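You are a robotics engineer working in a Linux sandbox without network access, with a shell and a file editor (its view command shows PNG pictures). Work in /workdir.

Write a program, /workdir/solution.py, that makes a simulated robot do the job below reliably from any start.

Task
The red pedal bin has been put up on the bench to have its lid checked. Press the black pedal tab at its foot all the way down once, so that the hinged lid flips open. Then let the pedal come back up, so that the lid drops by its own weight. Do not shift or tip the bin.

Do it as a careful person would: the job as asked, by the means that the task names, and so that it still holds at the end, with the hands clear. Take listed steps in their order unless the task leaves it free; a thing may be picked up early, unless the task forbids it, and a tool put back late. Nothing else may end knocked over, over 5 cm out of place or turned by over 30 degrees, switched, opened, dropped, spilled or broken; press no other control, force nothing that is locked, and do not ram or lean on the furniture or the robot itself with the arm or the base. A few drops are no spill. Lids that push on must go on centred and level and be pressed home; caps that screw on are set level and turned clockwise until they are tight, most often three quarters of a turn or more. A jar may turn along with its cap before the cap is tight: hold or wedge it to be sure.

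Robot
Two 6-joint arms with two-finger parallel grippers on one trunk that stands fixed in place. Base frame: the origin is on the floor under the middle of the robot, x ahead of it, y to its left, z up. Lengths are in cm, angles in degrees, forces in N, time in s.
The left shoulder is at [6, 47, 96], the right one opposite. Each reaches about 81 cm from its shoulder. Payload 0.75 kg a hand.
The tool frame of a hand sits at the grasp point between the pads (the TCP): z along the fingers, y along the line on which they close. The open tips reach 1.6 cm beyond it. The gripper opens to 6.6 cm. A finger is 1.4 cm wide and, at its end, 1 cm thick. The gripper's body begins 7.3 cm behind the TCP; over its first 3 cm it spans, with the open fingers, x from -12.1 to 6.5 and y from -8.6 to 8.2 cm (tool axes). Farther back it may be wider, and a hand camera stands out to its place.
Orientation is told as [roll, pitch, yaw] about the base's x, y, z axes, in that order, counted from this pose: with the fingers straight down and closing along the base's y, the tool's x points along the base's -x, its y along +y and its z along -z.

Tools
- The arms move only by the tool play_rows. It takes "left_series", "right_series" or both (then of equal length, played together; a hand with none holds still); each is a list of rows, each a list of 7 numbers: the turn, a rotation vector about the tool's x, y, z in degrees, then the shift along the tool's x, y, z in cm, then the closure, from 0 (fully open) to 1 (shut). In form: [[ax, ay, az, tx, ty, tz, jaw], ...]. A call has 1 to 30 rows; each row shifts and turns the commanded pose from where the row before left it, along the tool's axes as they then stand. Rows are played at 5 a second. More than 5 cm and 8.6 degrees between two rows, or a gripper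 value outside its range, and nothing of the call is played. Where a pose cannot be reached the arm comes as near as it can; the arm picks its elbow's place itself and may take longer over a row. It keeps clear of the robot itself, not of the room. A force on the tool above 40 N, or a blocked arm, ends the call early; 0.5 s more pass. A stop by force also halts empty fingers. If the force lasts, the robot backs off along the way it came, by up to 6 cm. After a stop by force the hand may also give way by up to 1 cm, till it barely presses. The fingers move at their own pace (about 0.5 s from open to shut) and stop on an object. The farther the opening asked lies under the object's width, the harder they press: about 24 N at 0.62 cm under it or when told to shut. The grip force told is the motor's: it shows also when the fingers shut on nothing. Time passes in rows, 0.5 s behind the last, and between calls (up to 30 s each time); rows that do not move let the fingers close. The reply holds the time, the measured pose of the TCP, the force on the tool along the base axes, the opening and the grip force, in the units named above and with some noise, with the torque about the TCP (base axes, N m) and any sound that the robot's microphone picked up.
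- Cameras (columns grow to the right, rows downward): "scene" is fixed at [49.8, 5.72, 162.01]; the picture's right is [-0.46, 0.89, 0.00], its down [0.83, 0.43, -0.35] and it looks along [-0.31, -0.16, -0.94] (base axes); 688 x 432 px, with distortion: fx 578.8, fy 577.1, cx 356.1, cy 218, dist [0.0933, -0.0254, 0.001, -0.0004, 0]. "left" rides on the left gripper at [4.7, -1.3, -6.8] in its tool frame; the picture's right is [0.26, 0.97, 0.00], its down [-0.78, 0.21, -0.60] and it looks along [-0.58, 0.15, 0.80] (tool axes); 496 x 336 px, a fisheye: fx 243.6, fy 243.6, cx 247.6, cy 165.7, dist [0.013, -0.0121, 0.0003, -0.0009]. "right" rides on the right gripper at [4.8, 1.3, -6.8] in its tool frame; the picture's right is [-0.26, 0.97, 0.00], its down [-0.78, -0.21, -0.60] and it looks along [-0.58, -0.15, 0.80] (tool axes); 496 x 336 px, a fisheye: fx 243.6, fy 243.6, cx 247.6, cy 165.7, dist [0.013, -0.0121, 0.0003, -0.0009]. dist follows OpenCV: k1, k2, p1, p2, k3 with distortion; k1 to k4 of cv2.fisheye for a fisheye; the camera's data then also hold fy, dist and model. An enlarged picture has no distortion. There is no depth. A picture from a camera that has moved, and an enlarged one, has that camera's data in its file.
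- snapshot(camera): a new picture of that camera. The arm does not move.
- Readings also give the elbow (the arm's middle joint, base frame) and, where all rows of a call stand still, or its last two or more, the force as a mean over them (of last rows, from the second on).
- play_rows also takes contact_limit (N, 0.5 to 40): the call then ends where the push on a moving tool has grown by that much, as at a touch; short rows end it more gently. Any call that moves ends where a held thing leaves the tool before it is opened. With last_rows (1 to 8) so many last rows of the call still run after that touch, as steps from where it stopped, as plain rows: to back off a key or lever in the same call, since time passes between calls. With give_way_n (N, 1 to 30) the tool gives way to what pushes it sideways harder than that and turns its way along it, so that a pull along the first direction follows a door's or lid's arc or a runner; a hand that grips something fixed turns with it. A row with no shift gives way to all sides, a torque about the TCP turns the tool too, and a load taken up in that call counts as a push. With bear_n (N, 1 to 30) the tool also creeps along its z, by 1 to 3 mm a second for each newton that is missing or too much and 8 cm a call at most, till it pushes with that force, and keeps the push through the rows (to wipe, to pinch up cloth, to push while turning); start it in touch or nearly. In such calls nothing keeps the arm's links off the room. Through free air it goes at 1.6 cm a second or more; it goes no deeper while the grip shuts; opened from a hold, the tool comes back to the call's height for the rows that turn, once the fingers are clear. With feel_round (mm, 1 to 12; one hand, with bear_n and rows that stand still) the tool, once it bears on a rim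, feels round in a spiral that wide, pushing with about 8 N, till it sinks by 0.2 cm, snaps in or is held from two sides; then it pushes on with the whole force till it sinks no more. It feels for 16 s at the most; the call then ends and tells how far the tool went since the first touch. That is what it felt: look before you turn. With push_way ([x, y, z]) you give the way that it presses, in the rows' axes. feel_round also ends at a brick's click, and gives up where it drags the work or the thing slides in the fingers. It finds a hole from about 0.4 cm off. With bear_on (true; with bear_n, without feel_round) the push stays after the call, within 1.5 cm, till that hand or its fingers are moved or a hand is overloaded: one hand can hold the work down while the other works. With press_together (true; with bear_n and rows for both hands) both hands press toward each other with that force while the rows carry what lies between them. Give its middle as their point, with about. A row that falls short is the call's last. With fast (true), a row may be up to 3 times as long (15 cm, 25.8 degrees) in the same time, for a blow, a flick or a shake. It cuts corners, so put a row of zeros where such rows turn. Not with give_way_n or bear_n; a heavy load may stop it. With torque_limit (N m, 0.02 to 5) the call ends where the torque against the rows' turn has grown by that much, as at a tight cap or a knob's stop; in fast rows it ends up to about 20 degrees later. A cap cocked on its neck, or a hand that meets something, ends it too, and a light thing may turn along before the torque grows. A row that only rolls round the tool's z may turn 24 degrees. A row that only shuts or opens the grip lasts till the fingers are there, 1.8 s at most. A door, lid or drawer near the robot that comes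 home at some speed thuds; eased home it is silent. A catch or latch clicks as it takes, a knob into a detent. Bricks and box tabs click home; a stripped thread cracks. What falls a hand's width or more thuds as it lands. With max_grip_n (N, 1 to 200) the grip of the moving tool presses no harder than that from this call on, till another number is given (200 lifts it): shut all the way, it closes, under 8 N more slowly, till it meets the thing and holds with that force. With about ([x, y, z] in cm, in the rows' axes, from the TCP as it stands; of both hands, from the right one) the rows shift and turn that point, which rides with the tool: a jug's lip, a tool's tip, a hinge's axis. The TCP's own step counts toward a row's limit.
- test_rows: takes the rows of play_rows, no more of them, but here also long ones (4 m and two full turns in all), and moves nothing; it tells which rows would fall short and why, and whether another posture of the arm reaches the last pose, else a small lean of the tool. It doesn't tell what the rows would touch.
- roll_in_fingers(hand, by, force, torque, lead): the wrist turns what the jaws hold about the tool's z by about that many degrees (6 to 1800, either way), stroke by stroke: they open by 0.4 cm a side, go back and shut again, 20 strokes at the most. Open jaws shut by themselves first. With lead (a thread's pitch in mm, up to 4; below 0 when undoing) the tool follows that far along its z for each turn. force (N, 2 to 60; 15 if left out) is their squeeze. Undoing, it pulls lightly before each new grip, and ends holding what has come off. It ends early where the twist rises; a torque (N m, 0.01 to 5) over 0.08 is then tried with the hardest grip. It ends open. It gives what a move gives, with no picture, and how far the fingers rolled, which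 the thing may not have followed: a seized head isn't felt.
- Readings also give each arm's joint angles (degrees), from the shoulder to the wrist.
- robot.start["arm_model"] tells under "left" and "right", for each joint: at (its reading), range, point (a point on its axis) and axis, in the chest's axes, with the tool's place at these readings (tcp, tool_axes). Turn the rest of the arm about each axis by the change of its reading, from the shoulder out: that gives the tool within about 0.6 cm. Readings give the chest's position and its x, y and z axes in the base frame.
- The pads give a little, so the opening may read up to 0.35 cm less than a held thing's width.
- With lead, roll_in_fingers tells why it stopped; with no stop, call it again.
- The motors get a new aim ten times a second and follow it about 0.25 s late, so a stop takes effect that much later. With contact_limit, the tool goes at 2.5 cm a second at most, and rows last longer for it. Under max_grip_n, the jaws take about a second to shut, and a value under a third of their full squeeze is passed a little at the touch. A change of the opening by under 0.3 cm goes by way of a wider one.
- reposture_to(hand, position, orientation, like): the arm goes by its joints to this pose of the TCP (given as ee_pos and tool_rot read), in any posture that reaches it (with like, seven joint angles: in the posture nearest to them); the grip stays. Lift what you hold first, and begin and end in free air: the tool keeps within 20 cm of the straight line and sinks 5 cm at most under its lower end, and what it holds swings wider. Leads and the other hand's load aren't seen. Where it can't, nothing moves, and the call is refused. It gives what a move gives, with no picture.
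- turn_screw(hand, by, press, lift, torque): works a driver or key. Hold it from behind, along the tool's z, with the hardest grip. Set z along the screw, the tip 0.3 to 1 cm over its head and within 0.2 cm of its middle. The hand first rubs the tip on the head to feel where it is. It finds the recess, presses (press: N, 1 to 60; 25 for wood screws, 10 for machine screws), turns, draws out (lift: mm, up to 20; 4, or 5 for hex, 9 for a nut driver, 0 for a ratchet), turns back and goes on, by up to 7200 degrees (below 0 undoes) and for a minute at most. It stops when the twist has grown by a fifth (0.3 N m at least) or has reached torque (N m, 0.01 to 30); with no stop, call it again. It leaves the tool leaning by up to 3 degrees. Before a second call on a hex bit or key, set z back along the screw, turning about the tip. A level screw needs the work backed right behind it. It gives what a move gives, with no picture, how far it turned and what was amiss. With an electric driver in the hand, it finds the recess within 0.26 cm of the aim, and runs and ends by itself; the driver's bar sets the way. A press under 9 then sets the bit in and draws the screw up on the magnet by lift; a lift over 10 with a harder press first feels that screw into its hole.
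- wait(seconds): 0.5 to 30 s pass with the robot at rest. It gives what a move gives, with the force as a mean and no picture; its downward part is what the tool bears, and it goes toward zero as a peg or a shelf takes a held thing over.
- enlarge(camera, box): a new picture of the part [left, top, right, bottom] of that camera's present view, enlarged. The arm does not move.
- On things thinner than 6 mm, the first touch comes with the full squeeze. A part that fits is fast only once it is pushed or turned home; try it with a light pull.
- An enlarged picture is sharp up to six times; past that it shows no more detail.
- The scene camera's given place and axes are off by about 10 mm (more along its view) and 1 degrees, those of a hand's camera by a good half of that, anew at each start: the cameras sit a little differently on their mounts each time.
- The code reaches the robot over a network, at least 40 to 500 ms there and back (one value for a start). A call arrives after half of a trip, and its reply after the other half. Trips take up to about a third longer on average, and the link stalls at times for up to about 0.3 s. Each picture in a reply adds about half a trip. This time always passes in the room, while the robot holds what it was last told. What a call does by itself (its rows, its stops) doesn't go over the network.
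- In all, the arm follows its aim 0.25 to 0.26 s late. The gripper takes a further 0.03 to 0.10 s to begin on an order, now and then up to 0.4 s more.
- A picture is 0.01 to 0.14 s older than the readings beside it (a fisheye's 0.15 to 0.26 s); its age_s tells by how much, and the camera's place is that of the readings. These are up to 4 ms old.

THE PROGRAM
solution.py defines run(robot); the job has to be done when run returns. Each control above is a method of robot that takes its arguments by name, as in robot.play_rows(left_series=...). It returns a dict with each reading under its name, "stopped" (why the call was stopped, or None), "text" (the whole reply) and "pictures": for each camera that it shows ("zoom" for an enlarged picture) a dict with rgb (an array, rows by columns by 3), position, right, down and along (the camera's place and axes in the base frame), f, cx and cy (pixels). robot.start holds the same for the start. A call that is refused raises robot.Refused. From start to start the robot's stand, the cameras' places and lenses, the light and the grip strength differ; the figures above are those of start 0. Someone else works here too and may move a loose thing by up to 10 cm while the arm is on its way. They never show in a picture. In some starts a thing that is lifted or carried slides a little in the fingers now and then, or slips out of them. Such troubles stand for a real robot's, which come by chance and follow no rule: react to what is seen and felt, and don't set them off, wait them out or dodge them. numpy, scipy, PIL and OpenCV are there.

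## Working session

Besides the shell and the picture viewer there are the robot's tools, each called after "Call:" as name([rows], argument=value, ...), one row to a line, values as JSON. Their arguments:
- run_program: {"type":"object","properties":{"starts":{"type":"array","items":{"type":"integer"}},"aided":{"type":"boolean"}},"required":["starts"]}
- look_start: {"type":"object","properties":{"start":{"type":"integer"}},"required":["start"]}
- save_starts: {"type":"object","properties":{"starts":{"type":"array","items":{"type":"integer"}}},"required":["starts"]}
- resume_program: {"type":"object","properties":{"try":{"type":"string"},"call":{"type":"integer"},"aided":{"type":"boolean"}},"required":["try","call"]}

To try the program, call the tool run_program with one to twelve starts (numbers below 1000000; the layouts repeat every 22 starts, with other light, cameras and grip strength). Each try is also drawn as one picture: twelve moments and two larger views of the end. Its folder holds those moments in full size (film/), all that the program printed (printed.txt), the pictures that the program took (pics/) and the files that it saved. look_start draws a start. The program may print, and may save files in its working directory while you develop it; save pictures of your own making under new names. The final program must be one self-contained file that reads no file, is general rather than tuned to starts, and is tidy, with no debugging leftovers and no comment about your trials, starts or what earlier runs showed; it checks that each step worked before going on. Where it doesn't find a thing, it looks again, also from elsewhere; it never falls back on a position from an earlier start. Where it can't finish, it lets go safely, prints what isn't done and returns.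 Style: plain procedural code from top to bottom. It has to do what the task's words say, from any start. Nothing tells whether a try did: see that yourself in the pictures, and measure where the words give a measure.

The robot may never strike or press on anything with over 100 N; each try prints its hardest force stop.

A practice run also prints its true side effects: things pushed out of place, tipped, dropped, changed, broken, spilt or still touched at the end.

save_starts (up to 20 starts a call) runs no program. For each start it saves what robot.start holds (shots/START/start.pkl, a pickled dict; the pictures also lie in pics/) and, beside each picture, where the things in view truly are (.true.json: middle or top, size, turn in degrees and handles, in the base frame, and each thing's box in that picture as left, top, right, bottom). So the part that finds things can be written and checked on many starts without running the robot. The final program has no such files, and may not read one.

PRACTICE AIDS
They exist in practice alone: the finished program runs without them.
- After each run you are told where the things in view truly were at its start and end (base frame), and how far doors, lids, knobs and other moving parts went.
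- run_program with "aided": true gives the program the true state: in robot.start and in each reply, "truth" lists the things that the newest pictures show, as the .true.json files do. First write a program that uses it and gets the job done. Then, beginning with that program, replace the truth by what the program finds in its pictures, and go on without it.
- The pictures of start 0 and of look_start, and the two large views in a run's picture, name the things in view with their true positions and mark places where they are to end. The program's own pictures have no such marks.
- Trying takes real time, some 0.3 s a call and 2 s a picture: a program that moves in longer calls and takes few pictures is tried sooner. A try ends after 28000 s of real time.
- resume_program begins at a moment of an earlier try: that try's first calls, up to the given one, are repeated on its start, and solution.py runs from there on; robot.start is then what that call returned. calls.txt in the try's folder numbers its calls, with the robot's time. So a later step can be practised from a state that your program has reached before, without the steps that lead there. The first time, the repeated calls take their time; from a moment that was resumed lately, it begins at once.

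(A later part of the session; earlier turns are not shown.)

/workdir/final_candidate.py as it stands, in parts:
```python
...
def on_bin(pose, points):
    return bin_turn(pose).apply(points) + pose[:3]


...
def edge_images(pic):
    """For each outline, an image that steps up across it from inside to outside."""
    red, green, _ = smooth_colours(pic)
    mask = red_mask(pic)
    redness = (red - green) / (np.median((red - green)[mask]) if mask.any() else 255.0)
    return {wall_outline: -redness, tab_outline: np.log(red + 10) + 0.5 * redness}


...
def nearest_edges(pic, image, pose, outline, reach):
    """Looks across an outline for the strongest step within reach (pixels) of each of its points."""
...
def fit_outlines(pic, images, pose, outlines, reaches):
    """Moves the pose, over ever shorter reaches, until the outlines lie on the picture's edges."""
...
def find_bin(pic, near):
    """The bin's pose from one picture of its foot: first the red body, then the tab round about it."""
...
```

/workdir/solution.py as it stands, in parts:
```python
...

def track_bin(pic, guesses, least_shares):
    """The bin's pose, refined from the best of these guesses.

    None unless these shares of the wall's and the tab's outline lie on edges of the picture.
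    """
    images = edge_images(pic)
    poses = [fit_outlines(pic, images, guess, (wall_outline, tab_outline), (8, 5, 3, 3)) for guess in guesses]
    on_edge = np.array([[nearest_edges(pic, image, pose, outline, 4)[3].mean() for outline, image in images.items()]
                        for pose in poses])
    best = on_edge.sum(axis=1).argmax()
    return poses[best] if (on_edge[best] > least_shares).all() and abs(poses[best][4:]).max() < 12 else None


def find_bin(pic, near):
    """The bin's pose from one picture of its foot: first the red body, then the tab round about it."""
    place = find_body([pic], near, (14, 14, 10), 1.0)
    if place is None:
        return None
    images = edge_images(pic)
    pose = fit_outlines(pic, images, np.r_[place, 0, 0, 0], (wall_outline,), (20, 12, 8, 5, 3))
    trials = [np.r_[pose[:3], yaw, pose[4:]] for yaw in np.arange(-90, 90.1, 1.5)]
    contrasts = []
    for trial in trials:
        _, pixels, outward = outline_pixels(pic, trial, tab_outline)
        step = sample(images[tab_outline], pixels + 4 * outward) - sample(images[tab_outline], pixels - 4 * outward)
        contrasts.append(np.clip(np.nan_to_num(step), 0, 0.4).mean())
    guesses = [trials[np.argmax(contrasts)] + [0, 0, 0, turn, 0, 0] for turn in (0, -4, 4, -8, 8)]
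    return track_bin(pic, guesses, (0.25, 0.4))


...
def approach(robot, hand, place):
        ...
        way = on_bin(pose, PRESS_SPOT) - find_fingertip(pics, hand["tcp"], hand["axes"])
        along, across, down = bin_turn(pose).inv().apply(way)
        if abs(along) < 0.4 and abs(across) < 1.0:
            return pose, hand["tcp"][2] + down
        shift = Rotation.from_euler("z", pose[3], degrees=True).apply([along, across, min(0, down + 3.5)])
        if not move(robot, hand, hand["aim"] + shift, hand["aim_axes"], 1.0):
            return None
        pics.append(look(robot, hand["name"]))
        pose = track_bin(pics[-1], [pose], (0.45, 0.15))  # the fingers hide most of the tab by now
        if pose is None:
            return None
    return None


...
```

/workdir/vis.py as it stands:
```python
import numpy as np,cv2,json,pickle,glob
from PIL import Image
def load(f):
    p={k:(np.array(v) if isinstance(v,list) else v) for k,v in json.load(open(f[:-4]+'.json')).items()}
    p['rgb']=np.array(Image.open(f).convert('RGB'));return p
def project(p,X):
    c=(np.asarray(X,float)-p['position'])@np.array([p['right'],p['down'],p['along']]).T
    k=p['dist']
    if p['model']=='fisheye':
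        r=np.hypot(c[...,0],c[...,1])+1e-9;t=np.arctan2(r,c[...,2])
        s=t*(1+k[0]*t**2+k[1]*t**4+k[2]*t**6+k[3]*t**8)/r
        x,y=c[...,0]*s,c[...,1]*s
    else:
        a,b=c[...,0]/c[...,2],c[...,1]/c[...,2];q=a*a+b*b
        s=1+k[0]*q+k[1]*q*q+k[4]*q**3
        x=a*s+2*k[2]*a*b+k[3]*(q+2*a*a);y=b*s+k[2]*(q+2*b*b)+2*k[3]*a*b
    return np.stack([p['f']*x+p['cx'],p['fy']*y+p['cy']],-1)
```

View /workdir/pics/chk.png

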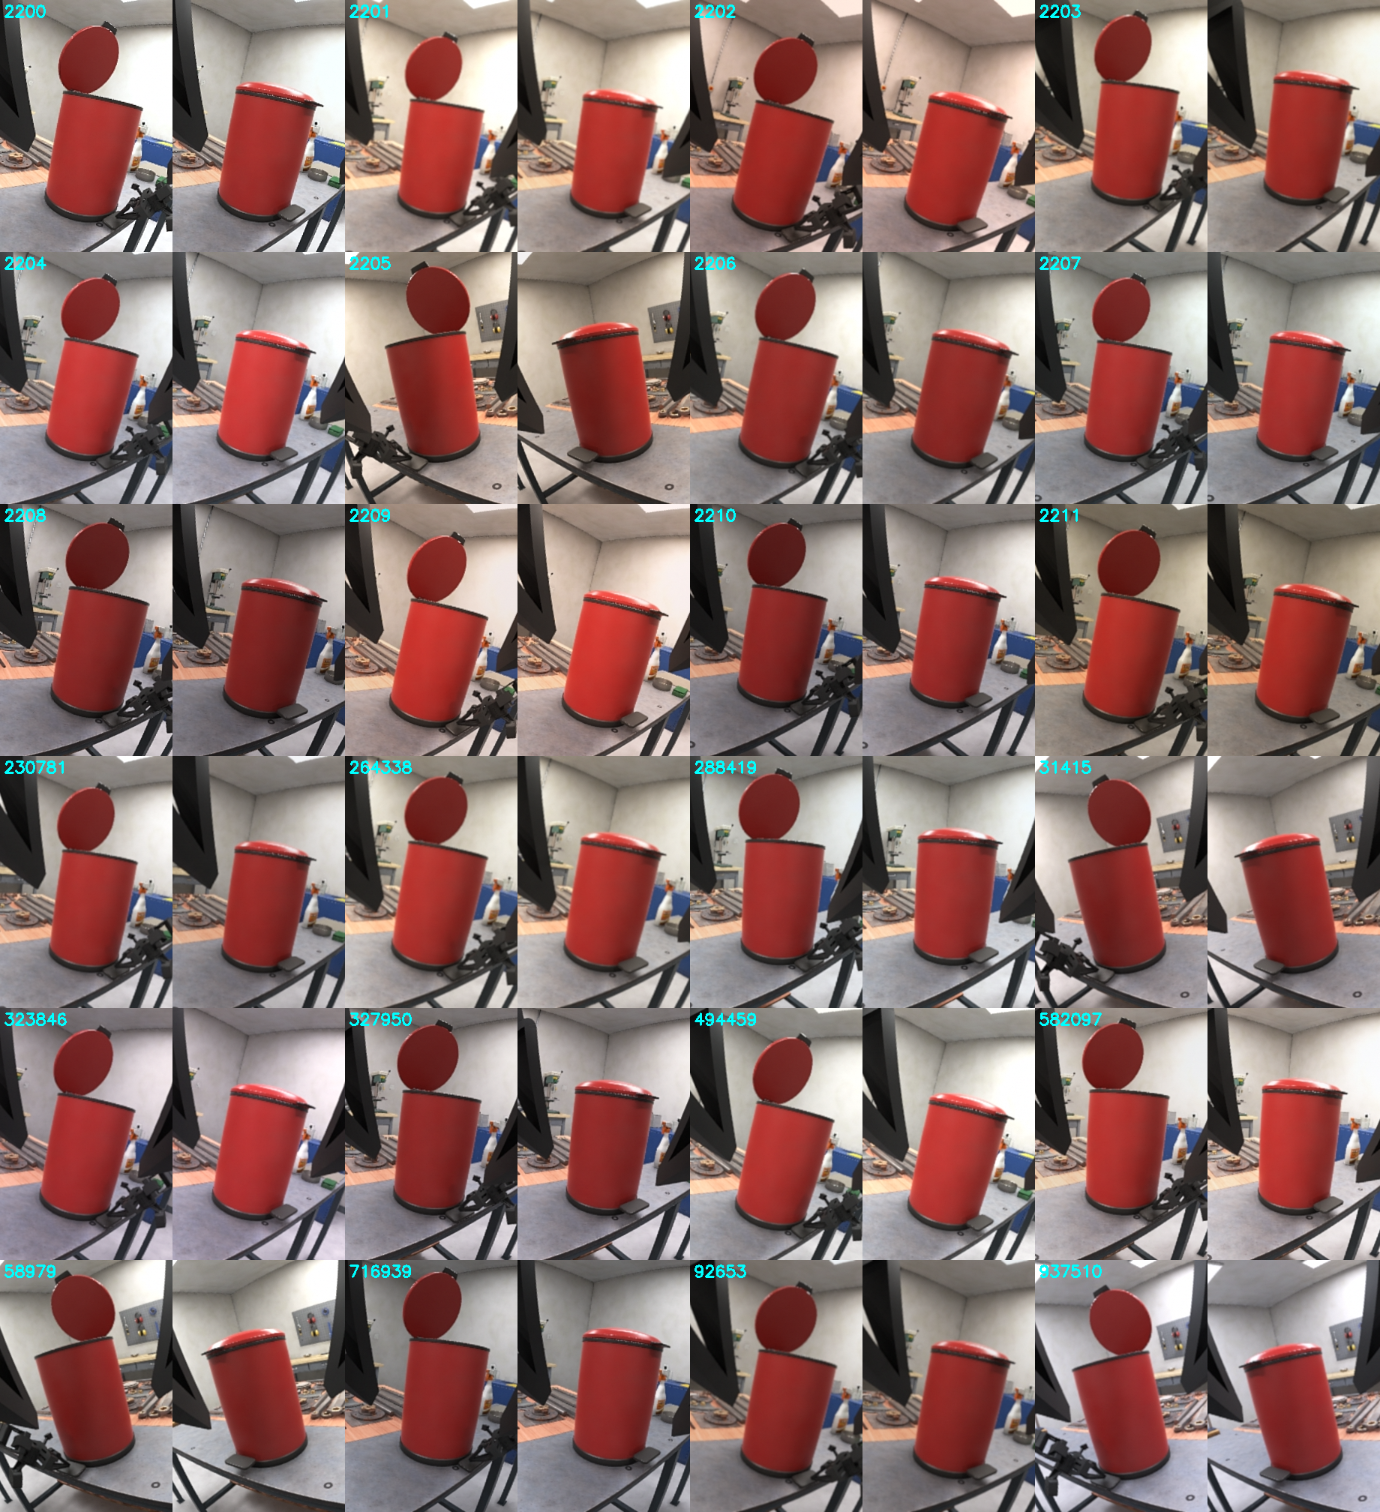

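View /workdir/pics/m1.png

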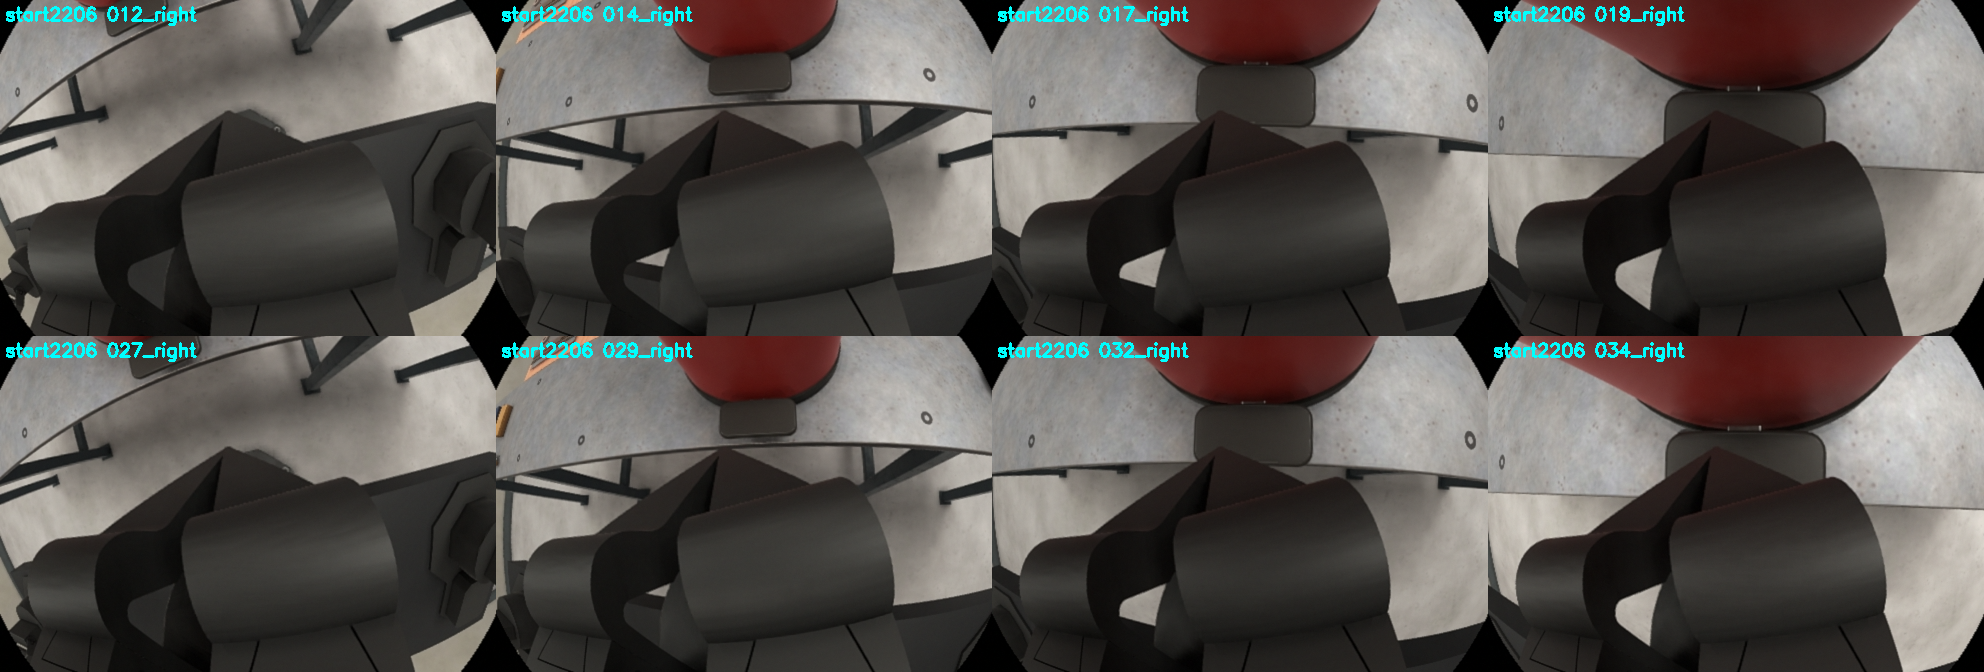

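```bash
cd /workdir; cat > t5.py <<'E'
import glob,numpy as np,solution as S,sys
from vis import load
from multiprocessing import Pool
def one(d):
    fs=sorted(glob.glob(d+'/pics/*.png'));w=fs[-1].split('_')[-1];h='left.png' if w=='right.png' else 'right.png'
    fs=[f for f in fs if f.endswith(h)][1:]
    far,mid,hov=(load(f) for f in fs[1:4])
    q=S.find_bin(far,np.array([61.,-3,86]));q=S.find_bin(mid,q[:3]);im=S.edge_images(hov);out=d[-12:]
    for reaches in ((8,5,3,3),(16,12,8,5,3,3)):
        r=S.fit_outlines(hov,im,q,(S.wall_outline,S.tab_outline),reaches)
        out+=f" | {np.round([S.nearest_edges(hov,i,r,o,4)[3].mean() for o,i in im.items()],2)} {np.round(S.on_bin(r,S.PRESS_SPOT)-S.on_bin(q,S.PRESS_SPOT),2)}"
    return out
if __name__=='__main__':
    for l in Pool(4).map(one,sorted(sum((glob.glob(f'runs/{k}_*') for k in('007','009','010','011','012')),[]))): print(l)
E
OMP_NUM_THREADS=1 python t5.py
```

```text
007_start103 | [0.75 0.3 ] [-0.23  0.27  0.12] | [0.75 0.32] [-0.23  0.26  0.11]
007_start104 | [0.78 0.57] [-0.06  0.1   0.28] | [0.78 0.57] [-0.06  0.1   0.28]
007_start105 | [0.77 0.48] [-0.34  0.14  0.04] | [0.77 0.48] [-0.34  0.14  0.03]
007_start106 | [0.7  0.47] [-0.    0.12  0.19] | [0.7  0.48] [0.   0.11 0.18]
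007_start107 | [0.77 0.47] [-0.02  0.13  0.03] | [0.77 0.47] [-0.02  0.12  0.04]
007_start108 | [0.77 0.48] [-0.04  0.22  0.03] | [0.77 0.48] [-0.04  0.22  0.03]
007_start109 | [0.77 0.48] [ 0.27 -0.28  0.4 ] | [0.77 0.47] [ 0.27 -0.28  0.4 ]
007_start110 | [0.78 0.53] [ 0.02 -0.01  0.22] | [0.78 0.53] [ 0.02 -0.01  0.22]
007_start111 | [0.73 0.42] [-0.14  0.02 -0.17] | [0.73 0.42] [-0.14  0.02 -0.18]
007_start112 | [0.78 0.62] [-0.31  0.15 -0.25] | [0.78 0.62] [-0.31  0.15 -0.25]
007_start113 | [0.77 0.52] [-0.24 -0.13 -0.17] | [0.77 0.52] [-0.24 -0.13 -0.17]
007_start114 | [0.78 0.57] [ 0.03 -0.05  0.01] | [0.78 0.57] [ 0.03 -0.05  0.01]
09_start1000 | [0.77 0.57] [-0.18 -0.18  0.03] | [0.77 0.55] [-0.18 -0.18  0.03]
09_start1001 | [0.75 0.4 ] [-0.35 -0.23 -0.01] | [0.75 0.4 ] [-0.35 -0.23 -0.01]
09_start1002 | [0.78 0.6 ] [ 0.13 -0.01  0.42] | [0.78 0.57] [ 0.13 -0.01  0.42]
09_start1003 | [0.75 0.53] [0.13 0.18 0.2 ] | [0.75 0.53] [0.13 0.18 0.21]
09_start1004 | [0.77 0.57] [0.13 0.39 0.02] | [0.77 0.57] [0.13 0.39 0.02]
09_start1005 | [0.77 0.55] [ 0.03 -0.18  0.48] | [0.77 0.55] [ 0.03 -0.18  0.48]
09_start1006 | [0.75 0.42] [-0.01  0.01  0.21] | [0.75 0.42] [-0.02  0.01  0.22]
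09_start1007 | [0.8  0.45] [-0.18  0.31 -0.06] | [0.8  0.45] [-0.18  0.31 -0.07]
09_start1008 | [0.77 0.6 ] [ 0.22  0.07 -0.1 ] | [0.77 0.6 ] [ 0.22  0.07 -0.1 ]
09_start1009 | [0.78 0.52] [-0.04 -0.27  0.03] | [0.78 0.52] [-0.04 -0.26  0.03]
09_start1010 | [0.77 0.5 ] [-0.04  0.18 -0.03] | [0.77 0.5 ] [-0.04  0.18 -0.04]
09_start1011 | [0.78 0.55] [0.02 0.1  0.12] | [0.78 0.55] [0.02 0.09 0.11]
10_start1012 | [0.77 0.45] [-0.03 -0.01  0.04] | [0.77 0.45] [-0.03 -0.01  0.04]
10_start1013 | [0.8  0.47] [-0.28 -0.14 -0.16] | [0.8  0.47] [-0.28 -0.14 -0.16]
10_start1014 | [0.78 0.5 ] [-0.39  0.26 -0.19] | [0.78 0.5 ] [-0.39  0.27 -0.17]
10_start1015 | [0.8  0.55] [-0.16 -0.05 -0.32] | [0.8  0.55] [-0.16 -0.05 -0.31]
10_start1016 | [0.78 0.55] [-0.03 -0.03 -0.01] | [0.78 0.55] [-0.03 -0.03 -0.01]
10_start1017 | [0.8  0.55] [-0.1  -0.33  0.17] | [0.8  0.55] [-0.1  -0.33  0.17]
10_start1018 | [0.75 0.52] [-0.4  -0.08 -0.44] | [0.8  0.53] [-0.41 -0.06 -0.43]
10_start1019 | [0.78 0.58] [-0.05 -0.15 -0.12] | [0.78 0.6 ] [-0.05 -0.15 -0.12]
10_start1020 | [0.77 0.58] [-0.11 -0.05 -0.18] | [0.78 0.58] [-0.11 -0.05 -0.19]
10_start1021 | [0.75 0.52] [-0.03 -0.34  0.41] | [0.75 0.52] [-0.03 -0.34  0.41]
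0_start52800 | [0.81 0.58] [-0.08  0.06  0.07] | [0.81 0.58] [-0.08  0.06  0.07]
0_start77003 | [0.8  0.57] [-0.22  0.01 -0.18] | [0.8  0.57] [-0.22  0.01 -0.18]
11_start2200 | [0.78 0.53] [-0.05  0.07 -0.04] | [0.78 0.53] [-0.05  0.07 -0.04]
11_start2201 | [0.73 0.48] [-0.2   0.12 -0.14] | [0.73 0.48] [-0.2   0.12 -0.14]
11_start2202 | [0.69 0.53] [-0.47 -0.04 -0.14] | [0.8  0.53] [-0.53  0.01 -0.09]
11_start2203 | [0.8  0.55] [-0.19 -0.1  -0.16] | [0.8  0.55] [-0.19 -0.1  -0.16]
11_start2204 | [0.75 0.53] [0.02 0.04 0.1 ] | [0.75 0.53] [0.02 0.04 0.1 ]
11_start2205 | [0.75 0.4 ] [ 0.06 -0.29  1.09] | [0.75 0.4 ] [ 0.06 -0.28  1.1 ]
11_start2206 | [0.41 0.4 ] [-0.28 -0.11 -0.43] | [0.75 0.45] [-0.52 -0.05 -0.33]
11_start2207 | [0.8  0.57] [-0.17 -0.07 -0.05] | [0.8  0.57] [-0.17 -0.07 -0.05]
11_start2208 | [0.78 0.57] [-0.25 -0.09 -0.2 ] | [0.78 0.57] [-0.25 -0.09 -0.2 ]
11_start2209 | [0.78 0.58] [ 0.07 -0.38 -0.02] | [0.78 0.58] [ 0.07 -0.38 -0.01]
11_start2210 | [0.78 0.48] [-0.18 -0.12 -0.17] | [0.78 0.48] [-0.18 -0.12 -0.16]
11_start2211 | [0.77 0.53] [0.03 0.02 0.09] | [0.77 0.53] [0.03 0.02 0.09]
_start230781 | [0.77 0.47] [-0.19  0.02 -0.19] | [0.77 0.47] [-0.19  0.02 -0.19]
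_start264338 | [0.78 0.53] [-0.14 -0.07 -0.14] | [0.78 0.53] [-0.14 -0.07 -0.14]
_start288419 | [0.8  0.57] [-0.23 -0.    0.33] | [0.8  0.57] [-0.23 -0.    0.33]
2_start31415 | [0.73 0.5 ] [ 0.13 -0.26  0.32] | [0.75 0.5 ] [ 0.13 -0.25  0.33]
_start323846 | [0.77 0.57] [-0.47 -0.02 -0.36] | [0.77 0.57] [-0.47 -0.02 -0.36]
_start327950 | [0.78 0.55] [-0.2   0.08 -0.22] | [0.75 0.55] [-0.2   0.09 -0.21]
_start494459 | [0.75 0.53] [-0.05 -0.27  0.08] | [0.75 0.53] [-0.05 -0.27  0.08]
_start582097 | [0.8  0.52] [-0.04  0.08  0.23] | [0.81 0.52] [-0.04  0.08  0.24]
2_start58979 | [0.77 0.45] [0.02 0.03 0.05] | [0.77 0.48] [0.02 0.04 0.06]
_start716939 | [0.77 0.57] [-0.11 -0.06 -0.03] | [0.77 0.57] [-0.11 -0.06 -0.03]
2_start92653 | [0.77 0.72] [0.11 0.07 0.2 ] | [0.77 0.72] [0.11 0.07 0.19]
_start937510 | [0.67 0.33] [-0.32 -0.09  0.64] | [0.77 0.47] [-0.27 -0.47 -0.13]
```

```bash
cd /workdir; python - <<'E'
s=open('solution.py').read()
s=s.replace("def track_bin(pic, guesses, least_shares):","def track_bin(pic, guesses, reaches, least_shares):")
s=s.replace("(wall_outline, tab_outline), (8, 5, 3, 3)) for guess","(wall_outline, tab_outline), reaches) for guess")
s=s.replace("return track_bin(pic, guesses, (0.25, 0.4))","return track_bin(pic, guesses, (8, 5, 3, 3), (0.25, 0.4))")
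s=s.replace("pose = track_bin(pics[-1], [pose], (0.45, 0.15))  # the fingers hide most of the tab by now","pose = track_bin(pics[-1], [pose], (16, 12, 8, 5, 3, 3), (0.45, 0.15))  # the fingers hide much of the tab")
open('solution.py','w').write(s)
E
python -c "import solution"; awk 'length>120' solution.py; grep -n "track_bin\|reaches" solution.py; grep -ci "dbg\|open(" solution.py
```

```text
179:def fit_outlines(pic, images, pose, outlines, reaches):
180:    """Moves the pose, over ever shorter reaches, until the outlines lie on the picture's edges."""
181:    for reach in reaches:
195:def track_bin(pic, guesses, reaches, least_shares):
201:    poses = [fit_outlines(pic, images, guess, (wall_outline, tab_outline), reaches) for guess in guesses]
222:    return track_bin(pic, guesses, (8, 5, 3, 3), (0.25, 0.4))
380:        pose = track_bin(pics[-1], [pose], (16, 12, 8, 5, 3, 3), (0.45, 0.15))  # the fingers hide much of the tab
387:    """The watching hand's view of the bin, with the height that the lid reaches (nan if it is not seen)."""
393:    """How much higher the lid reaches now than in the view of it shut."""
0
```

Call:
run_program(starts=[4411,4412,4413,4414,4415,4416,4417,4418,4419,4420,4421,4422])

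```text
start 4411: the program ran to its end; ended at 73 s after 63 calls; force stops 0; side effects: none; picture: runs/013_start4411/film.png
truly, at the start (base frame, cm): rag bin pedal middle [48.0, 0.0, 85.9], turned to -0.0 degrees (shut 0.0, open 6.0); rag bin middle [63.0, 0.0, 99.2], turned -90.0 degrees; rag bin lid middle [62.9, 0.0, 118.3], turned to -0.0 degrees (shut 0.0, open 94.0); oiling sponge middle [50.5, -50.0, 83.6]
truly, at the end (base frame, cm): rag bin pedal middle [48.0, 0.0, 85.9], turned to -0.0 degrees (shut 0.0, open 6.0); rag bin lid middle [62.9, 0.0, 118.3], turned to -0.0 degrees (shut 0.0, open 94.0); oiling sponge middle [50.5, -50.0, 83.6]; rag bin middle [63.0, 0.0, 99.2], turned -90.0 degrees
truly, parts that move: rag bin pedal turns from 0 (shut) to 6 (open) degrees: -0 at the start, -0 to 6.5 on the way, -0 at the end; rag bin lid turns from 0 (shut) to 94 (open) degrees: -0 at the start, -0 to 40 on the way, -0 at the end
Done: the pedal went all the way down once, the lid opened and has dropped shut.

start 4412: the program ran to its end; ended at 89 s after 59 calls; force stops 0; side effects: none; picture: runs/013_start4412/film.png
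truly, at the start (base frame, cm): rag bin pedal middle [48.0, -5.0, 85.9], turned to -0.0 degrees (shut 0.0, open 6.0); rag bin middle [63.0, -5.0, 99.2], turned -90.0 degrees; rag bin lid middle [62.9, -5.0, 118.3], turned to -0.0 degrees (shut 0.0, open 94.0)
truly, at the end (base frame, cm): rag bin pedal middle [48.0, -5.0, 85.9], turned to -0.0 degrees (shut 0.0, open 6.0); rag bin lid middle [62.9, -5.0, 118.3], turned to -0.0 degrees (shut 0.0, open 94.0); rag bin middle [63.0, -5.0, 99.2], turned -90.0 degrees
truly, parts that move: rag bin pedal turns from 0 (shut) to 6 (open) degrees: -0 at the start, -0 to 6.5 on the way, -0 at the end; rag bin lid turns from 0 (shut) to 94 (open) degrees: -0 at the start, -0 to 41.1 on the way, -0 at the end
Done: the pedal went all the way down once, the lid opened and has dropped shut.

start 4413: the program ran to its end; ended at 75 s after 61 calls; force stops 0; side effects: none; picture: runs/013_start4413/film.png
truly, at the start (base frame, cm): rag bin pedal middle [48.0, 0.0, 85.9], turned to -0.0 degrees (shut 0.0, open 6.0); rag bin lid middle [62.9, 0.0, 118.3], turned to -0.0 degrees (shut 0.0, open 94.0); rag bin middle [63.0, 0.0, 99.2], turned -90.0 degrees
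truly, at the end (base frame, cm): rag bin pedal middle [48.0, 0.0, 85.9], turned to -0.0 degrees (shut 0.0, open 6.0); rag bin lid middle [62.9, 0.0, 118.3], turned to -0.0 degrees (shut 0.0, open 94.0); rag bin middle [63.0, 0.0, 99.2], turned -90.0 degrees
truly, parts that move: rag bin pedal turns from 0 (shut) to 6 (open) degrees: -0 at the start, -0 to 6.5 on the way, -0 at the end; rag bin lid turns from 0 (shut) to 94 (open) degrees: -0 at the start, -0 to 43.1 on the way, -0 at the end
Done: the pedal went all the way down once, the lid opened and has dropped shut.

start 4414: the program ran to its end; ended at 87 s after 63 calls; force stops 0; side effects: none; picture: runs/013_start4414/film.png
truly, at the start (base frame, cm): rag bin pedal middle [48.0, 0.0, 85.9], turned to -0.0 degrees (shut 0.0, open 6.0); rag bin lid middle [62.9, 0.0, 118.3], turned to -0.0 degrees (shut 0.0, open 94.0); rag bin middle [63.0, 0.0, 99.2], turned -90.0 degrees
truly, at the end (base frame, cm): rag bin pedal middle [48.0, 0.0, 85.9], turned to -0.0 degrees (shut 0.0, open 6.0); rag bin lid middle [62.9, 0.0, 118.3], turned to -0.0 degrees (shut 0.0, open 94.0); rag bin middle [63.0, 0.0, 99.2], turned -90.0 degrees
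truly, parts that move: rag bin pedal turns from 0 (shut) to 6 (open) degrees: -0 at the start, -0 to 6.5 on the way, -0 at the end; rag bin lid turns from 0 (shut) to 94 (open) degrees: -0 at the start, -0 to 40.3 on the way, -0 at the end
Done: the pedal went all the way down once, the lid opened and has dropped shut.

start 4415: the program ran to its end; ended at 88 s after 58 calls; force stops 0; side effects: none; picture: runs/013_start4415/film.png
truly, at the start (base frame, cm): rag bin pedal middle [48.0, 0.0, 85.9], turned to -0.0 degrees (shut 0.0, open 6.0); rag bin middle [63.0, 0.0, 99.2], turned -90.0 degrees; rag bin lid middle [62.9, 0.0, 118.3], turned to -0.0 degrees (shut 0.0, open 94.0); oiling sponge middle [50.5, -50.0, 83.6]
truly, at the end (base frame, cm): rag bin pedal middle [48.0, 0.0, 85.9], turned to -0.0 degrees (shut 0.0, open 6.0); rag bin lid middle [62.9, 0.0, 118.3], turned to -0.0 degrees (shut 0.0, open 94.0); rag bin middle [63.0, 0.0, 99.2], turned -90.0 degrees
truly, parts that move: rag bin pedal turns from 0 (shut) to 6 (open) degrees: -0 at the start, -0 to 6.5 on the way, -0 at the end; rag bin lid turns from 0 (shut) to 94 (open) degrees: -0 at the start, -0 to 38.7 on the way, -0 at the end
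Done: the pedal went all the way down once, the lid opened and has dropped shut.

start 4416: the program ran to its end; ended at 80 s after 62 calls; force stops 0; side effects: none; picture: runs/013_start4416/film.png
truly, at the start (base frame, cm): rag bin pedal middle [48.0, 0.0, 85.9], turned to -0.0 degrees (shut 0.0, open 6.0); rag bin lid middle [62.9, 0.0, 118.3], turned to -0.0 degrees (shut 0.0, open 94.0); rag bin middle [63.0, 0.0, 99.2], turned -90.0 degrees
truly, at the end (base frame, cm): rag bin pedal middle [48.0, 0.0, 85.9], turned to -0.0 degrees (shut 0.0, open 6.0); rag bin lid middle [62.9, 0.0, 118.3], turned to -0.0 degrees (shut 0.0, open 94.0); rag bin middle [63.0, 0.0, 99.2], turned -90.0 degrees
truly, parts that move: rag bin pedal turns from 0 (shut) to 6 (open) degrees: -0 at the start, -0 to 6.5 on the way, -0 at the end; rag bin lid turns from 0 (shut) to 94 (open) degrees: -0 at the start, -0 to 42.7 on the way, -0 at the end
Done: the pedal went all the way down once, the lid opened and has dropped shut.

start 4417: the program ran to its end; ended at 76 s after 61 calls; force stops 0; side effects: none; picture: runs/013_start4417/film.png
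truly, at the start (base frame, cm): rag bin pedal middle [48.0, 0.0, 85.9], turned to -0.0 degrees (shut 0.0, open 6.0); rag bin lid middle [62.9, 0.0, 118.3], turned to -0.0 degrees (shut 0.0, open 94.0); rag bin middle [63.0, 0.0, 99.2], turned -90.0 degrees
truly, at the end (base frame, cm): rag bin pedal middle [48.0, 0.0, 85.9], turned to -0.0 degrees (shut 0.0, open 6.0); rag bin lid middle [62.9, 0.0, 118.3], turned to -0.0 degrees (shut 0.0, open 94.0); rag bin middle [63.0, 0.0, 99.2], turned -90.0 degrees
truly, parts that move: rag bin pedal turns from 0 (shut) to 6 (open) degrees: -0 at the start, -0 to 6.5 on the way, -0 at the end; rag bin lid turns from 0 (shut) to 94 (open) degrees: -0 at the start, -0 to 35.4 on the way, -0 at the end
Done: the pedal went all the way down once, the lid opened and has dropped shut.

start 4418: the program ran to its end; ended at 85 s after 62 calls; force stops 0; side effects: none; picture: runs/013_start4418/film.png
truly, at the start (base frame, cm): rag bin pedal middle [48.0, 0.0, 85.9], turned to -0.0 degrees (shut 0.0, open 6.0); rag bin middle [63.0, 0.0, 99.2], turned -90.0 degrees; rag bin lid middle [62.9, 0.0, 118.3], turned to -0.0 degrees (shut 0.0, open 94.0)
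truly, at the end (base frame, cm): rag bin pedal middle [48.0, 0.0, 85.9], turned to -0.0 degrees (shut 0.0, open 6.0); rag bin lid middle [62.9, 0.0, 118.3], turned to -0.0 degrees (shut 0.0, open 94.0); rag bin middle [63.0, 0.0, 99.2], turned -90.0 degrees
truly, parts that move: rag bin pedal turns from 0 (shut) to 6 (open) degrees: -0 at the start, -0 to 6.5 on the way, -0 at the end; rag bin lid turns from 0 (shut) to 94 (open) degrees: -0 at the start, -0 to 40.7 on the way, -0 at the end
Done: the pedal went all the way down once, the lid opened and has dropped shut.

start 4419: the program ran to its end; ended at 81 s after 59 calls; force stops 0; side effects: none; picture: runs/013_start4419/film.png
truly, at the start (base frame, cm): rag bin pedal middle [48.0, 0.0, 85.9], turned to -0.0 degrees (shut 0.0, open 6.0); rag bin lid middle [62.9, 0.0, 118.3], turned to -0.0 degrees (shut 0.0, open 94.0); rag bin middle [63.0, 0.0, 99.2], turned -90.0 degrees
truly, at the end (base frame, cm): rag bin pedal middle [48.0, 0.0, 85.9], turned to -0.0 degrees (shut 0.0, open 6.0); rag bin lid middle [62.9, 0.0, 118.3], turned to -0.0 degrees (shut 0.0, open 94.0); rag bin middle [63.0, 0.0, 99.2], turned -90.0 degrees
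truly, parts that move: rag bin pedal turns from 0 (shut) to 6 (open) degrees: -0 at the start, -0 to 6.5 on the way, -0 at the end; rag bin lid turns from 0 (shut) to 94 (open) degrees: -0 at the start, -0 to 41.9 on the way, -0 at the end
Done: the pedal went all the way down once, the lid opened and has dropped shut.

start 4420: the program ran to its end; ended at 77 s after 60 calls; force stops 0; side effects: none; picture: runs/013_start4420/film.png
truly, at the start (base frame, cm): rag bin pedal middle [48.0, 0.0, 85.9], turned to -0.0 degrees (shut 0.0, open 6.0); rag bin lid middle [62.9, 0.0, 118.3], turned to -0.0 degrees (shut 0.0, open 94.0); rag bin middle [63.0, 0.0, 99.2], turned -90.0 degrees
truly, at the end (base frame, cm): rag bin pedal middle [48.0, 0.0, 85.9], turned to -0.0 degrees (shut 0.0, open 6.0); rag bin lid middle [62.9, 0.0, 118.3], turned to -0.0 degrees (shut 0.0, open 94.0); rag bin middle [63.0, 0.0, 99.2], turned -90.0 degrees
truly, parts that move: rag bin pedal turns from 0 (shut) to 6 (open) degrees: -0 at the start, -0 to 6.5 on the way, -0 at the end; rag bin lid turns from 0 (shut) to 94 (open) degrees: -0 at the start, -0 to 43.3 on the way, -0 at the end
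Done: the pedal went all the way down once, the lid opened and has dropped shut.

start 4421: the program ran to its end; ended at 81 s after 62 calls; force stops 0; side effects: none; picture: runs/013_start4421/film.png
truly, at the start (base frame, cm): rag bin pedal middle [48.0, 0.0, 85.9], turned to -0.0 degrees (shut 0.0, open 6.0); rag bin middle [63.0, 0.0, 99.2], turned -90.0 degrees; rag bin lid middle [62.9, 0.0, 118.3], turned to -0.0 degrees (shut 0.0, open 94.0); oiling sponge middle [50.5, -50.0, 83.6]
truly, at the end (base frame, cm): rag bin pedal middle [48.0, 0.0, 85.9], turned to -0.0 degrees (shut 0.0, open 6.0); rag bin lid middle [62.9, 0.0, 118.3], turned to -0.0 degrees (shut 0.0, open 94.0); rag bin middle [63.0, 0.0, 99.2], turned -90.0 degrees
truly, parts that move: rag bin pedal turns from 0 (shut) to 6 (open) degrees: -0 at the start, -0 to 6.5 on the way, -0 at the end; rag bin lid turns from 0 (shut) to 94 (open) degrees: -0 at the start, -0 to 39 on the way, -0 at the end
Done: the pedal went all the way down once, the lid opened and has dropped shut.

start 4422: the program ran to its end; ended at 83 s after 60 calls; force stops 0; side effects: none; picture: runs/013_start4422/film.png
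truly, at the start (base frame, cm): rag bin pedal middle [43.0, -5.0, 85.9], turned to -0.0 degrees (shut 0.0, open 6.0); rag bin lid middle [57.9, -5.0, 118.3], turned to -0.0 degrees (shut 0.0, open 94.0); rag bin middle [58.0, -5.0, 99.2], turned -90.0 degrees; oiling sponge middle [45.5, -55.0, 83.6]; open oil tin middle [56.5, -54.0, 84.0], turned -90.0 degrees
truly, at the end (base frame, cm): rag bin pedal middle [43.0, -5.0, 85.9], turned to -0.0 degrees (shut 0.0, open 6.0); rag bin lid middle [57.9, -5.0, 118.3], turned to -0.0 degrees (shut 0.0, open 94.0); rag bin middle [58.0, -5.0, 99.2], turned -90.0 degrees
truly, parts that move: rag bin pedal turns from 0 (shut) to 6 (open) degrees: -0 at the start, -0 to 6.5 on the way, -0 at the end; rag bin lid turns from 0 (shut) to 94 (open) degrees: -0 at the start, -0 to 40 on the way, -0 at the end
Done: the pedal went all the way down once, the lid opened and has dropped shut.
```

Call:
run_program(starts=[660000,660001,660002,660003,660004,660005,660006,660007,660008,660009,660010,660011])

```text
start 660000: the program ran to its end; ended at 93 s after 60 calls; force stops 0; side effects: none; picture: runs/014_start660000/film.png
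truly, at the start (base frame, cm): rag bin pedal middle [43.0, -5.0, 85.9], turned to -0.0 degrees (shut 0.0, open 6.0); rag bin lid middle [57.9, -5.0, 118.3], turned to -0.0 degrees (shut 0.0, open 94.0); rag bin middle [58.0, -5.0, 99.2], turned -90.0 degrees
truly, at the end (base frame, cm): rag bin pedal middle [43.0, -4.9, 85.9], turned to -0.0 degrees (shut 0.0, open 6.0); rag bin lid middle [57.9, -5.0, 118.3], turned to -0.0 degrees (shut 0.0, open 94.0); rag bin middle [58.0, -5.0, 99.2], turned -90.0 degrees
truly, parts that move: rag bin pedal turns from 0 (shut) to 6 (open) degrees: -0 at the start, -0 to 6.5 on the way, -0 at the end; rag bin lid turns from 0 (shut) to 94 (open) degrees: -0 at the start, -0 to 38.4 on the way, -0 at the end
Done: the pedal went all the way down once, the lid opened and has dropped shut.

start 660001: the program ran to its end; ended at 90 s after 60 calls; force stops 0; side effects: none; picture: runs/014_start660001/film.png
truly, at the start (base frame, cm): rag bin pedal middle [48.0, -5.0, 85.9], turned to -0.0 degrees (shut 0.0, open 6.0); rag bin lid middle [62.9, -5.0, 118.3], turned to -0.0 degrees (shut 0.0, open 94.0); rag bin middle [63.0, -5.0, 99.2], turned -90.0 degrees
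truly, at the end (base frame, cm): rag bin pedal middle [48.0, -5.0, 85.9], turned to -0.0 degrees (shut 0.0, open 6.0); rag bin lid middle [62.9, -5.0, 118.3], turned to -0.0 degrees (shut 0.0, open 94.0); rag bin middle [63.0, -5.0, 99.2], turned -90.0 degrees
truly, parts that move: rag bin pedal turns from 0 (shut) to 6 (open) degrees: -0 at the start, -0 to 6.5 on the way, -0 at the end; rag bin lid turns from 0 (shut) to 94 (open) degrees: -0 at the start, -0 to 38.9 on the way, -0 at the end
Done: the pedal went all the way down once, the lid opened and has dropped shut.

start 660002: the program ran to its end; ended at 87 s after 60 calls; force stops 0; side effects: none; picture: runs/014_start660002/film.png
truly, at the start (base frame, cm): rag bin pedal middle [48.0, 0.0, 85.9], turned to -0.0 degrees (shut 0.0, open 6.0); rag bin middle [63.0, 0.0, 99.2], turned -90.0 degrees; rag bin lid middle [62.9, 0.0, 118.3], turned to -0.0 degrees (shut 0.0, open 94.0)
truly, at the end (base frame, cm): rag bin pedal middle [48.0, 0.0, 85.9], turned to -0.0 degrees (shut 0.0, open 6.0); rag bin lid middle [62.9, 0.0, 118.3], turned to -0.0 degrees (shut 0.0, open 94.0); rag bin middle [63.0, 0.0, 99.2], turned -90.0 degrees
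truly, parts that move: rag bin pedal turns from 0 (shut) to 6 (open) degrees: -0 at the start, -0 to 6.5 on the way, -0 at the end; rag bin lid turns from 0 (shut) to 94 (open) degrees: -0 at the start, -0 to 38.8 on the way, -0 at the end
Done: the pedal went all the way down once, the lid opened and has dropped shut.

start 660003: the program ran to its end; ended at 85 s after 62 calls; force stops 0; side effects: none; picture: runs/014_start660003/film.png
truly, at the start (base frame, cm): rag bin pedal middle [43.0, -5.0, 85.9], turned to -0.0 degrees (shut 0.0, open 6.0); rag bin lid middle [57.9, -5.0, 118.3], turned to -0.0 degrees (shut 0.0, open 94.0); rag bin middle [58.0, -5.0, 99.2], turned -90.0 degrees
truly, at the end (base frame, cm): rag bin pedal middle [43.0, -5.0, 85.9], turned to -0.0 degrees (shut 0.0, open 6.0); rag bin lid middle [57.9, -5.0, 118.3], turned to -0.0 degrees (shut 0.0, open 94.0); rag bin middle [58.0, -5.0, 99.2], turned -90.0 degrees
truly, parts that move: rag bin pedal turns from 0 (shut) to 6 (open) degrees: -0 at the start, -0 to 6.5 on the way, -0 at the end; rag bin lid turns from 0 (shut) to 94 (open) degrees: -0 at the start, -0 to 36.2 on the way, -0 at the end
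Done: the pedal went all the way down once, the lid opened and has dropped shut.

start 660004: the program ran to its end; ended at 77 s after 59 calls; force stops 0; side effects: none; picture: runs/014_start660004/film.png
truly, at the start (base frame, cm): rag bin pedal middle [48.0, -5.0, 85.9], turned to -0.0 degrees (shut 0.0, open 6.0); rag bin middle [63.0, -5.0, 99.2], turned -90.0 degrees; rag bin lid middle [62.9, -5.0, 118.3], turned to -0.0 degrees (shut 0.0, open 94.0)
truly, at the end (base frame, cm): rag bin pedal middle [48.0, -5.0, 85.9], turned to -0.0 degrees (shut 0.0, open 6.0); rag bin lid middle [62.9, -5.0, 118.3], turned to -0.0 degrees (shut 0.0, open 94.0); rag bin middle [63.0, -5.0, 99.2], turned -90.0 degrees
truly, parts that move: rag bin pedal turns from 0 (shut) to 6 (open) degrees: -0 at the start, -0 to 6.5 on the way, -0 at the end; rag bin lid turns from 0 (shut) to 94 (open) degrees: -0 at the start, -0 to 41.8 on the way, -0 at the end
Done: the pedal went all the way down once, the lid opened and has dropped shut.

start 660005: the program ran to its end; ended at 72 s after 60 calls; force stops 0; side effects: none; picture: runs/014_start660005/film.png
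truly, at the start (base frame, cm): rag bin pedal middle [48.0, 0.0, 85.9], turned to -0.0 degrees (shut 0.0, open 6.0); rag bin lid middle [62.9, 0.0, 118.3], turned to -0.0 degrees (shut 0.0, open 94.0); rag bin middle [63.0, 0.0, 99.2], turned -90.0 degrees
truly, at the end (base frame, cm): rag bin pedal middle [48.0, 0.0, 85.9], turned to -0.0 degrees (shut 0.0, open 6.0); rag bin lid middle [62.9, 0.0, 118.3], turned to -0.0 degrees (shut 0.0, open 94.0); rag bin middle [63.0, 0.0, 99.2], turned -90.0 degrees
truly, parts that move: rag bin pedal turns from 0 (shut) to 6 (open) degrees: -0 at the start, -0 to 6.5 on the way, -0 at the end; rag bin lid turns from 0 (shut) to 94 (open) degrees: -0 at the start, -0 to 42 on the way, -0 at the end
Done: the pedal went all the way down once, the lid opened and has dropped shut.

start 660006: the program ran to its end; ended at 81 s after 65 calls; force stops 0; side effects: none; picture: runs/014_start660006/film.png
truly, at the start (base frame, cm): rag bin pedal middle [43.0, -5.0, 85.9], turned to -0.0 degrees (shut 0.0, open 6.0); rag bin middle [58.0, -5.0, 99.2], turned -90.0 degrees; rag bin lid middle [57.9, -5.0, 118.3], turned to -0.0 degrees (shut 0.0, open 94.0); oiling sponge middle [45.5, -55.0, 83.6]; open oil tin middle [56.5, -54.0, 84.0], turned -90.0 degrees
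truly, at the end (base frame, cm): rag bin pedal middle [43.0, -5.0, 85.9], turned to -0.0 degrees (shut 0.0, open 6.0); rag bin lid middle [57.9, -5.0, 118.3], turned to -0.0 degrees (shut 0.0, open 94.0); rag bin middle [58.0, -5.0, 99.2], turned -90.0 degrees
truly, parts that move: rag bin pedal turns from 0 (shut) to 6 (open) degrees: -0 at the start, -0 to 6.5 on the way, -0 at the end; rag bin lid turns from 0 (shut) to 94 (open) degrees: -0 at the start, -0 to 42.6 on the way, -0 at the end
Done: the pedal went all the way down once, the lid opened and has dropped shut.

start 660007: the program ran to its end; ended at 90 s after 59 calls; force stops 0; side effects: none; picture: runs/014_start660007/film.png
truly, at the start (base frame, cm): rag bin pedal middle [48.0, -5.0, 85.9], turned to -0.0 degrees (shut 0.0, open 6.0); rag bin lid middle [62.9, -5.0, 118.3], turned to -0.0 degrees (shut 0.0, open 94.0); rag bin middle [63.0, -5.0, 99.2], turned -90.0 degrees
truly, at the end (base frame, cm): rag bin pedal middle [48.0, -5.0, 85.9], turned to -0.0 degrees (shut 0.0, open 6.0); rag bin lid middle [62.9, -5.0, 118.3], turned to -0.0 degrees (shut 0.0, open 94.0); rag bin middle [63.0, -5.0, 99.2], turned -90.0 degrees
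truly, parts that move: rag bin pedal turns from 0 (shut) to 6 (open) degrees: -0 at the start, -0 to 6.5 on the way, -0 at the end; rag bin lid turns from 0 (shut) to 94 (open) degrees: -0 at the start, -0 to 38 on the way, -0 at the end
Done: the pedal went all the way down once, the lid opened and has dropped shut.

start 660008: the program ran to its end; ended at 89 s after 61 calls; force stops 0; side effects: none; picture: runs/014_start660008/film.png
truly, at the start (base frame, cm): rag bin pedal middle [48.0, 0.0, 85.9], turned to -0.0 degrees (shut 0.0, open 6.0); rag bin lid middle [62.9, 0.0, 118.3], turned to -0.0 degrees (shut 0.0, open 94.0); rag bin middle [63.0, 0.0, 99.2], turned -90.0 degrees
truly, at the end (base frame, cm): rag bin pedal middle [48.0, 0.0, 85.9], turned to -0.0 degrees (shut 0.0, open 6.0); rag bin lid middle [62.9, 0.0, 118.3], turned to -0.0 degrees (shut 0.0, open 94.0); rag bin middle [63.0, 0.0, 99.2], turned -90.0 degrees
truly, parts that move: rag bin pedal turns from 0 (shut) to 6 (open) degrees: -0 at the start, -0 to 6.5 on the way, -0 at the end; rag bin lid turns from 0 (shut) to 94 (open) degrees: -0 at the start, -0 to 42 on the way, -0 at the end
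Done: the pedal went all the way down once, the lid opened and has dropped shut.

start 660009: the program ran to its end; ended at 86 s after 55 calls; force stops 0; side effects: none; picture: runs/014_start660009/film.png
truly, at the start (base frame, cm): rag bin pedal middle [43.0, -5.0, 85.9], turned to -0.0 degrees (shut 0.0, open 6.0); rag bin middle [58.0, -5.0, 99.2], turned -90.0 degrees; rag bin lid middle [57.9, -5.0, 118.3], turned to -0.0 degrees (shut 0.0, open 94.0); oiling sponge middle [45.5, -55.0, 83.6]
truly, at the end (base frame, cm): rag bin pedal middle [43.0, -5.0, 85.9], turned to -0.0 degrees (shut 0.0, open 6.0); rag bin lid middle [57.9, -5.0, 118.3], turned to -0.0 degrees (shut 0.0, open 94.0); rag bin middle [58.0, -5.0, 99.2], turned -90.0 degrees
truly, parts that move: rag bin pedal turns from 0 (shut) to 6 (open) degrees: -0 at the start, -0 to 6.5 on the way, -0 at the end; rag bin lid turns from 0 (shut) to 94 (open) degrees: -0 at the start, -0 to 29.5 on the way, -0 at the end
Done: the pedal went all the way down once, the lid opened and has dropped shut.

start 660010: the program ran to its end; ended at 77 s after 58 calls; force stops 0; side effects: none; picture: runs/014_start660010/film.png
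truly, at the start (base frame, cm): rag bin pedal middle [48.0, -5.0, 85.9], turned to -0.0 degrees (shut 0.0, open 6.0); rag bin middle [63.0, -5.0, 99.2], turned -90.0 degrees; rag bin lid middle [62.9, -5.0, 118.3], turned to -0.0 degrees (shut 0.0, open 94.0)
truly, at the end (base frame, cm): rag bin pedal middle [48.0, -5.0, 85.9], turned to -0.0 degrees (shut 0.0, open 6.0); rag bin lid middle [62.9, -5.0, 118.3], turned to -0.0 degrees (shut 0.0, open 94.0); rag bin middle [63.0, -5.0, 99.2], turned -90.0 degrees
truly, parts that move: rag bin pedal turns from 0 (shut) to 6 (open) degrees: -0 at the start, -0 to 6.5 on the way, -0 at the end; rag bin lid turns from 0 (shut) to 94 (open) degrees: -0 at the start, -0 to 39.4 on the way, -0 at the end
Done: the pedal went all the way down once, the lid opened and has dropped shut.

start 660011: the program ran to its end; ended at 79 s after 60 calls; force stops 0; side effects: none; picture: runs/014_start660011/film.png
truly, at the start (base frame, cm): rag bin pedal middle [48.0, 0.0, 85.9], turned to -0.0 degrees (shut 0.0, open 6.0); rag bin middle [63.0, 0.0, 99.2], turned -90.0 degrees; rag bin lid middle [62.9, 0.0, 118.3], turned to -0.0 degrees (shut 0.0, open 94.0)
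truly, at the end (base frame, cm): rag bin pedal middle [48.0, 0.0, 85.9], turned to -0.0 degrees (shut 0.0, open 6.0); rag bin lid middle [62.9, 0.0, 118.3], turned to -0.0 degrees (shut 0.0, open 94.0); rag bin middle [63.0, 0.0, 99.2], turned -90.0 degrees
truly, parts that move: rag bin pedal turns from 0 (shut) to 6 (open) degrees: -0 at the start, -0 to 6.5 on the way, -0 at the end; rag bin lid turns from 0 (shut) to 94 (open) degrees: -0 at the start, -0 to 41.8 on the way, -0 at the end
Done: the pedal went all the way down once, the lid opened and has dropped shut.
```

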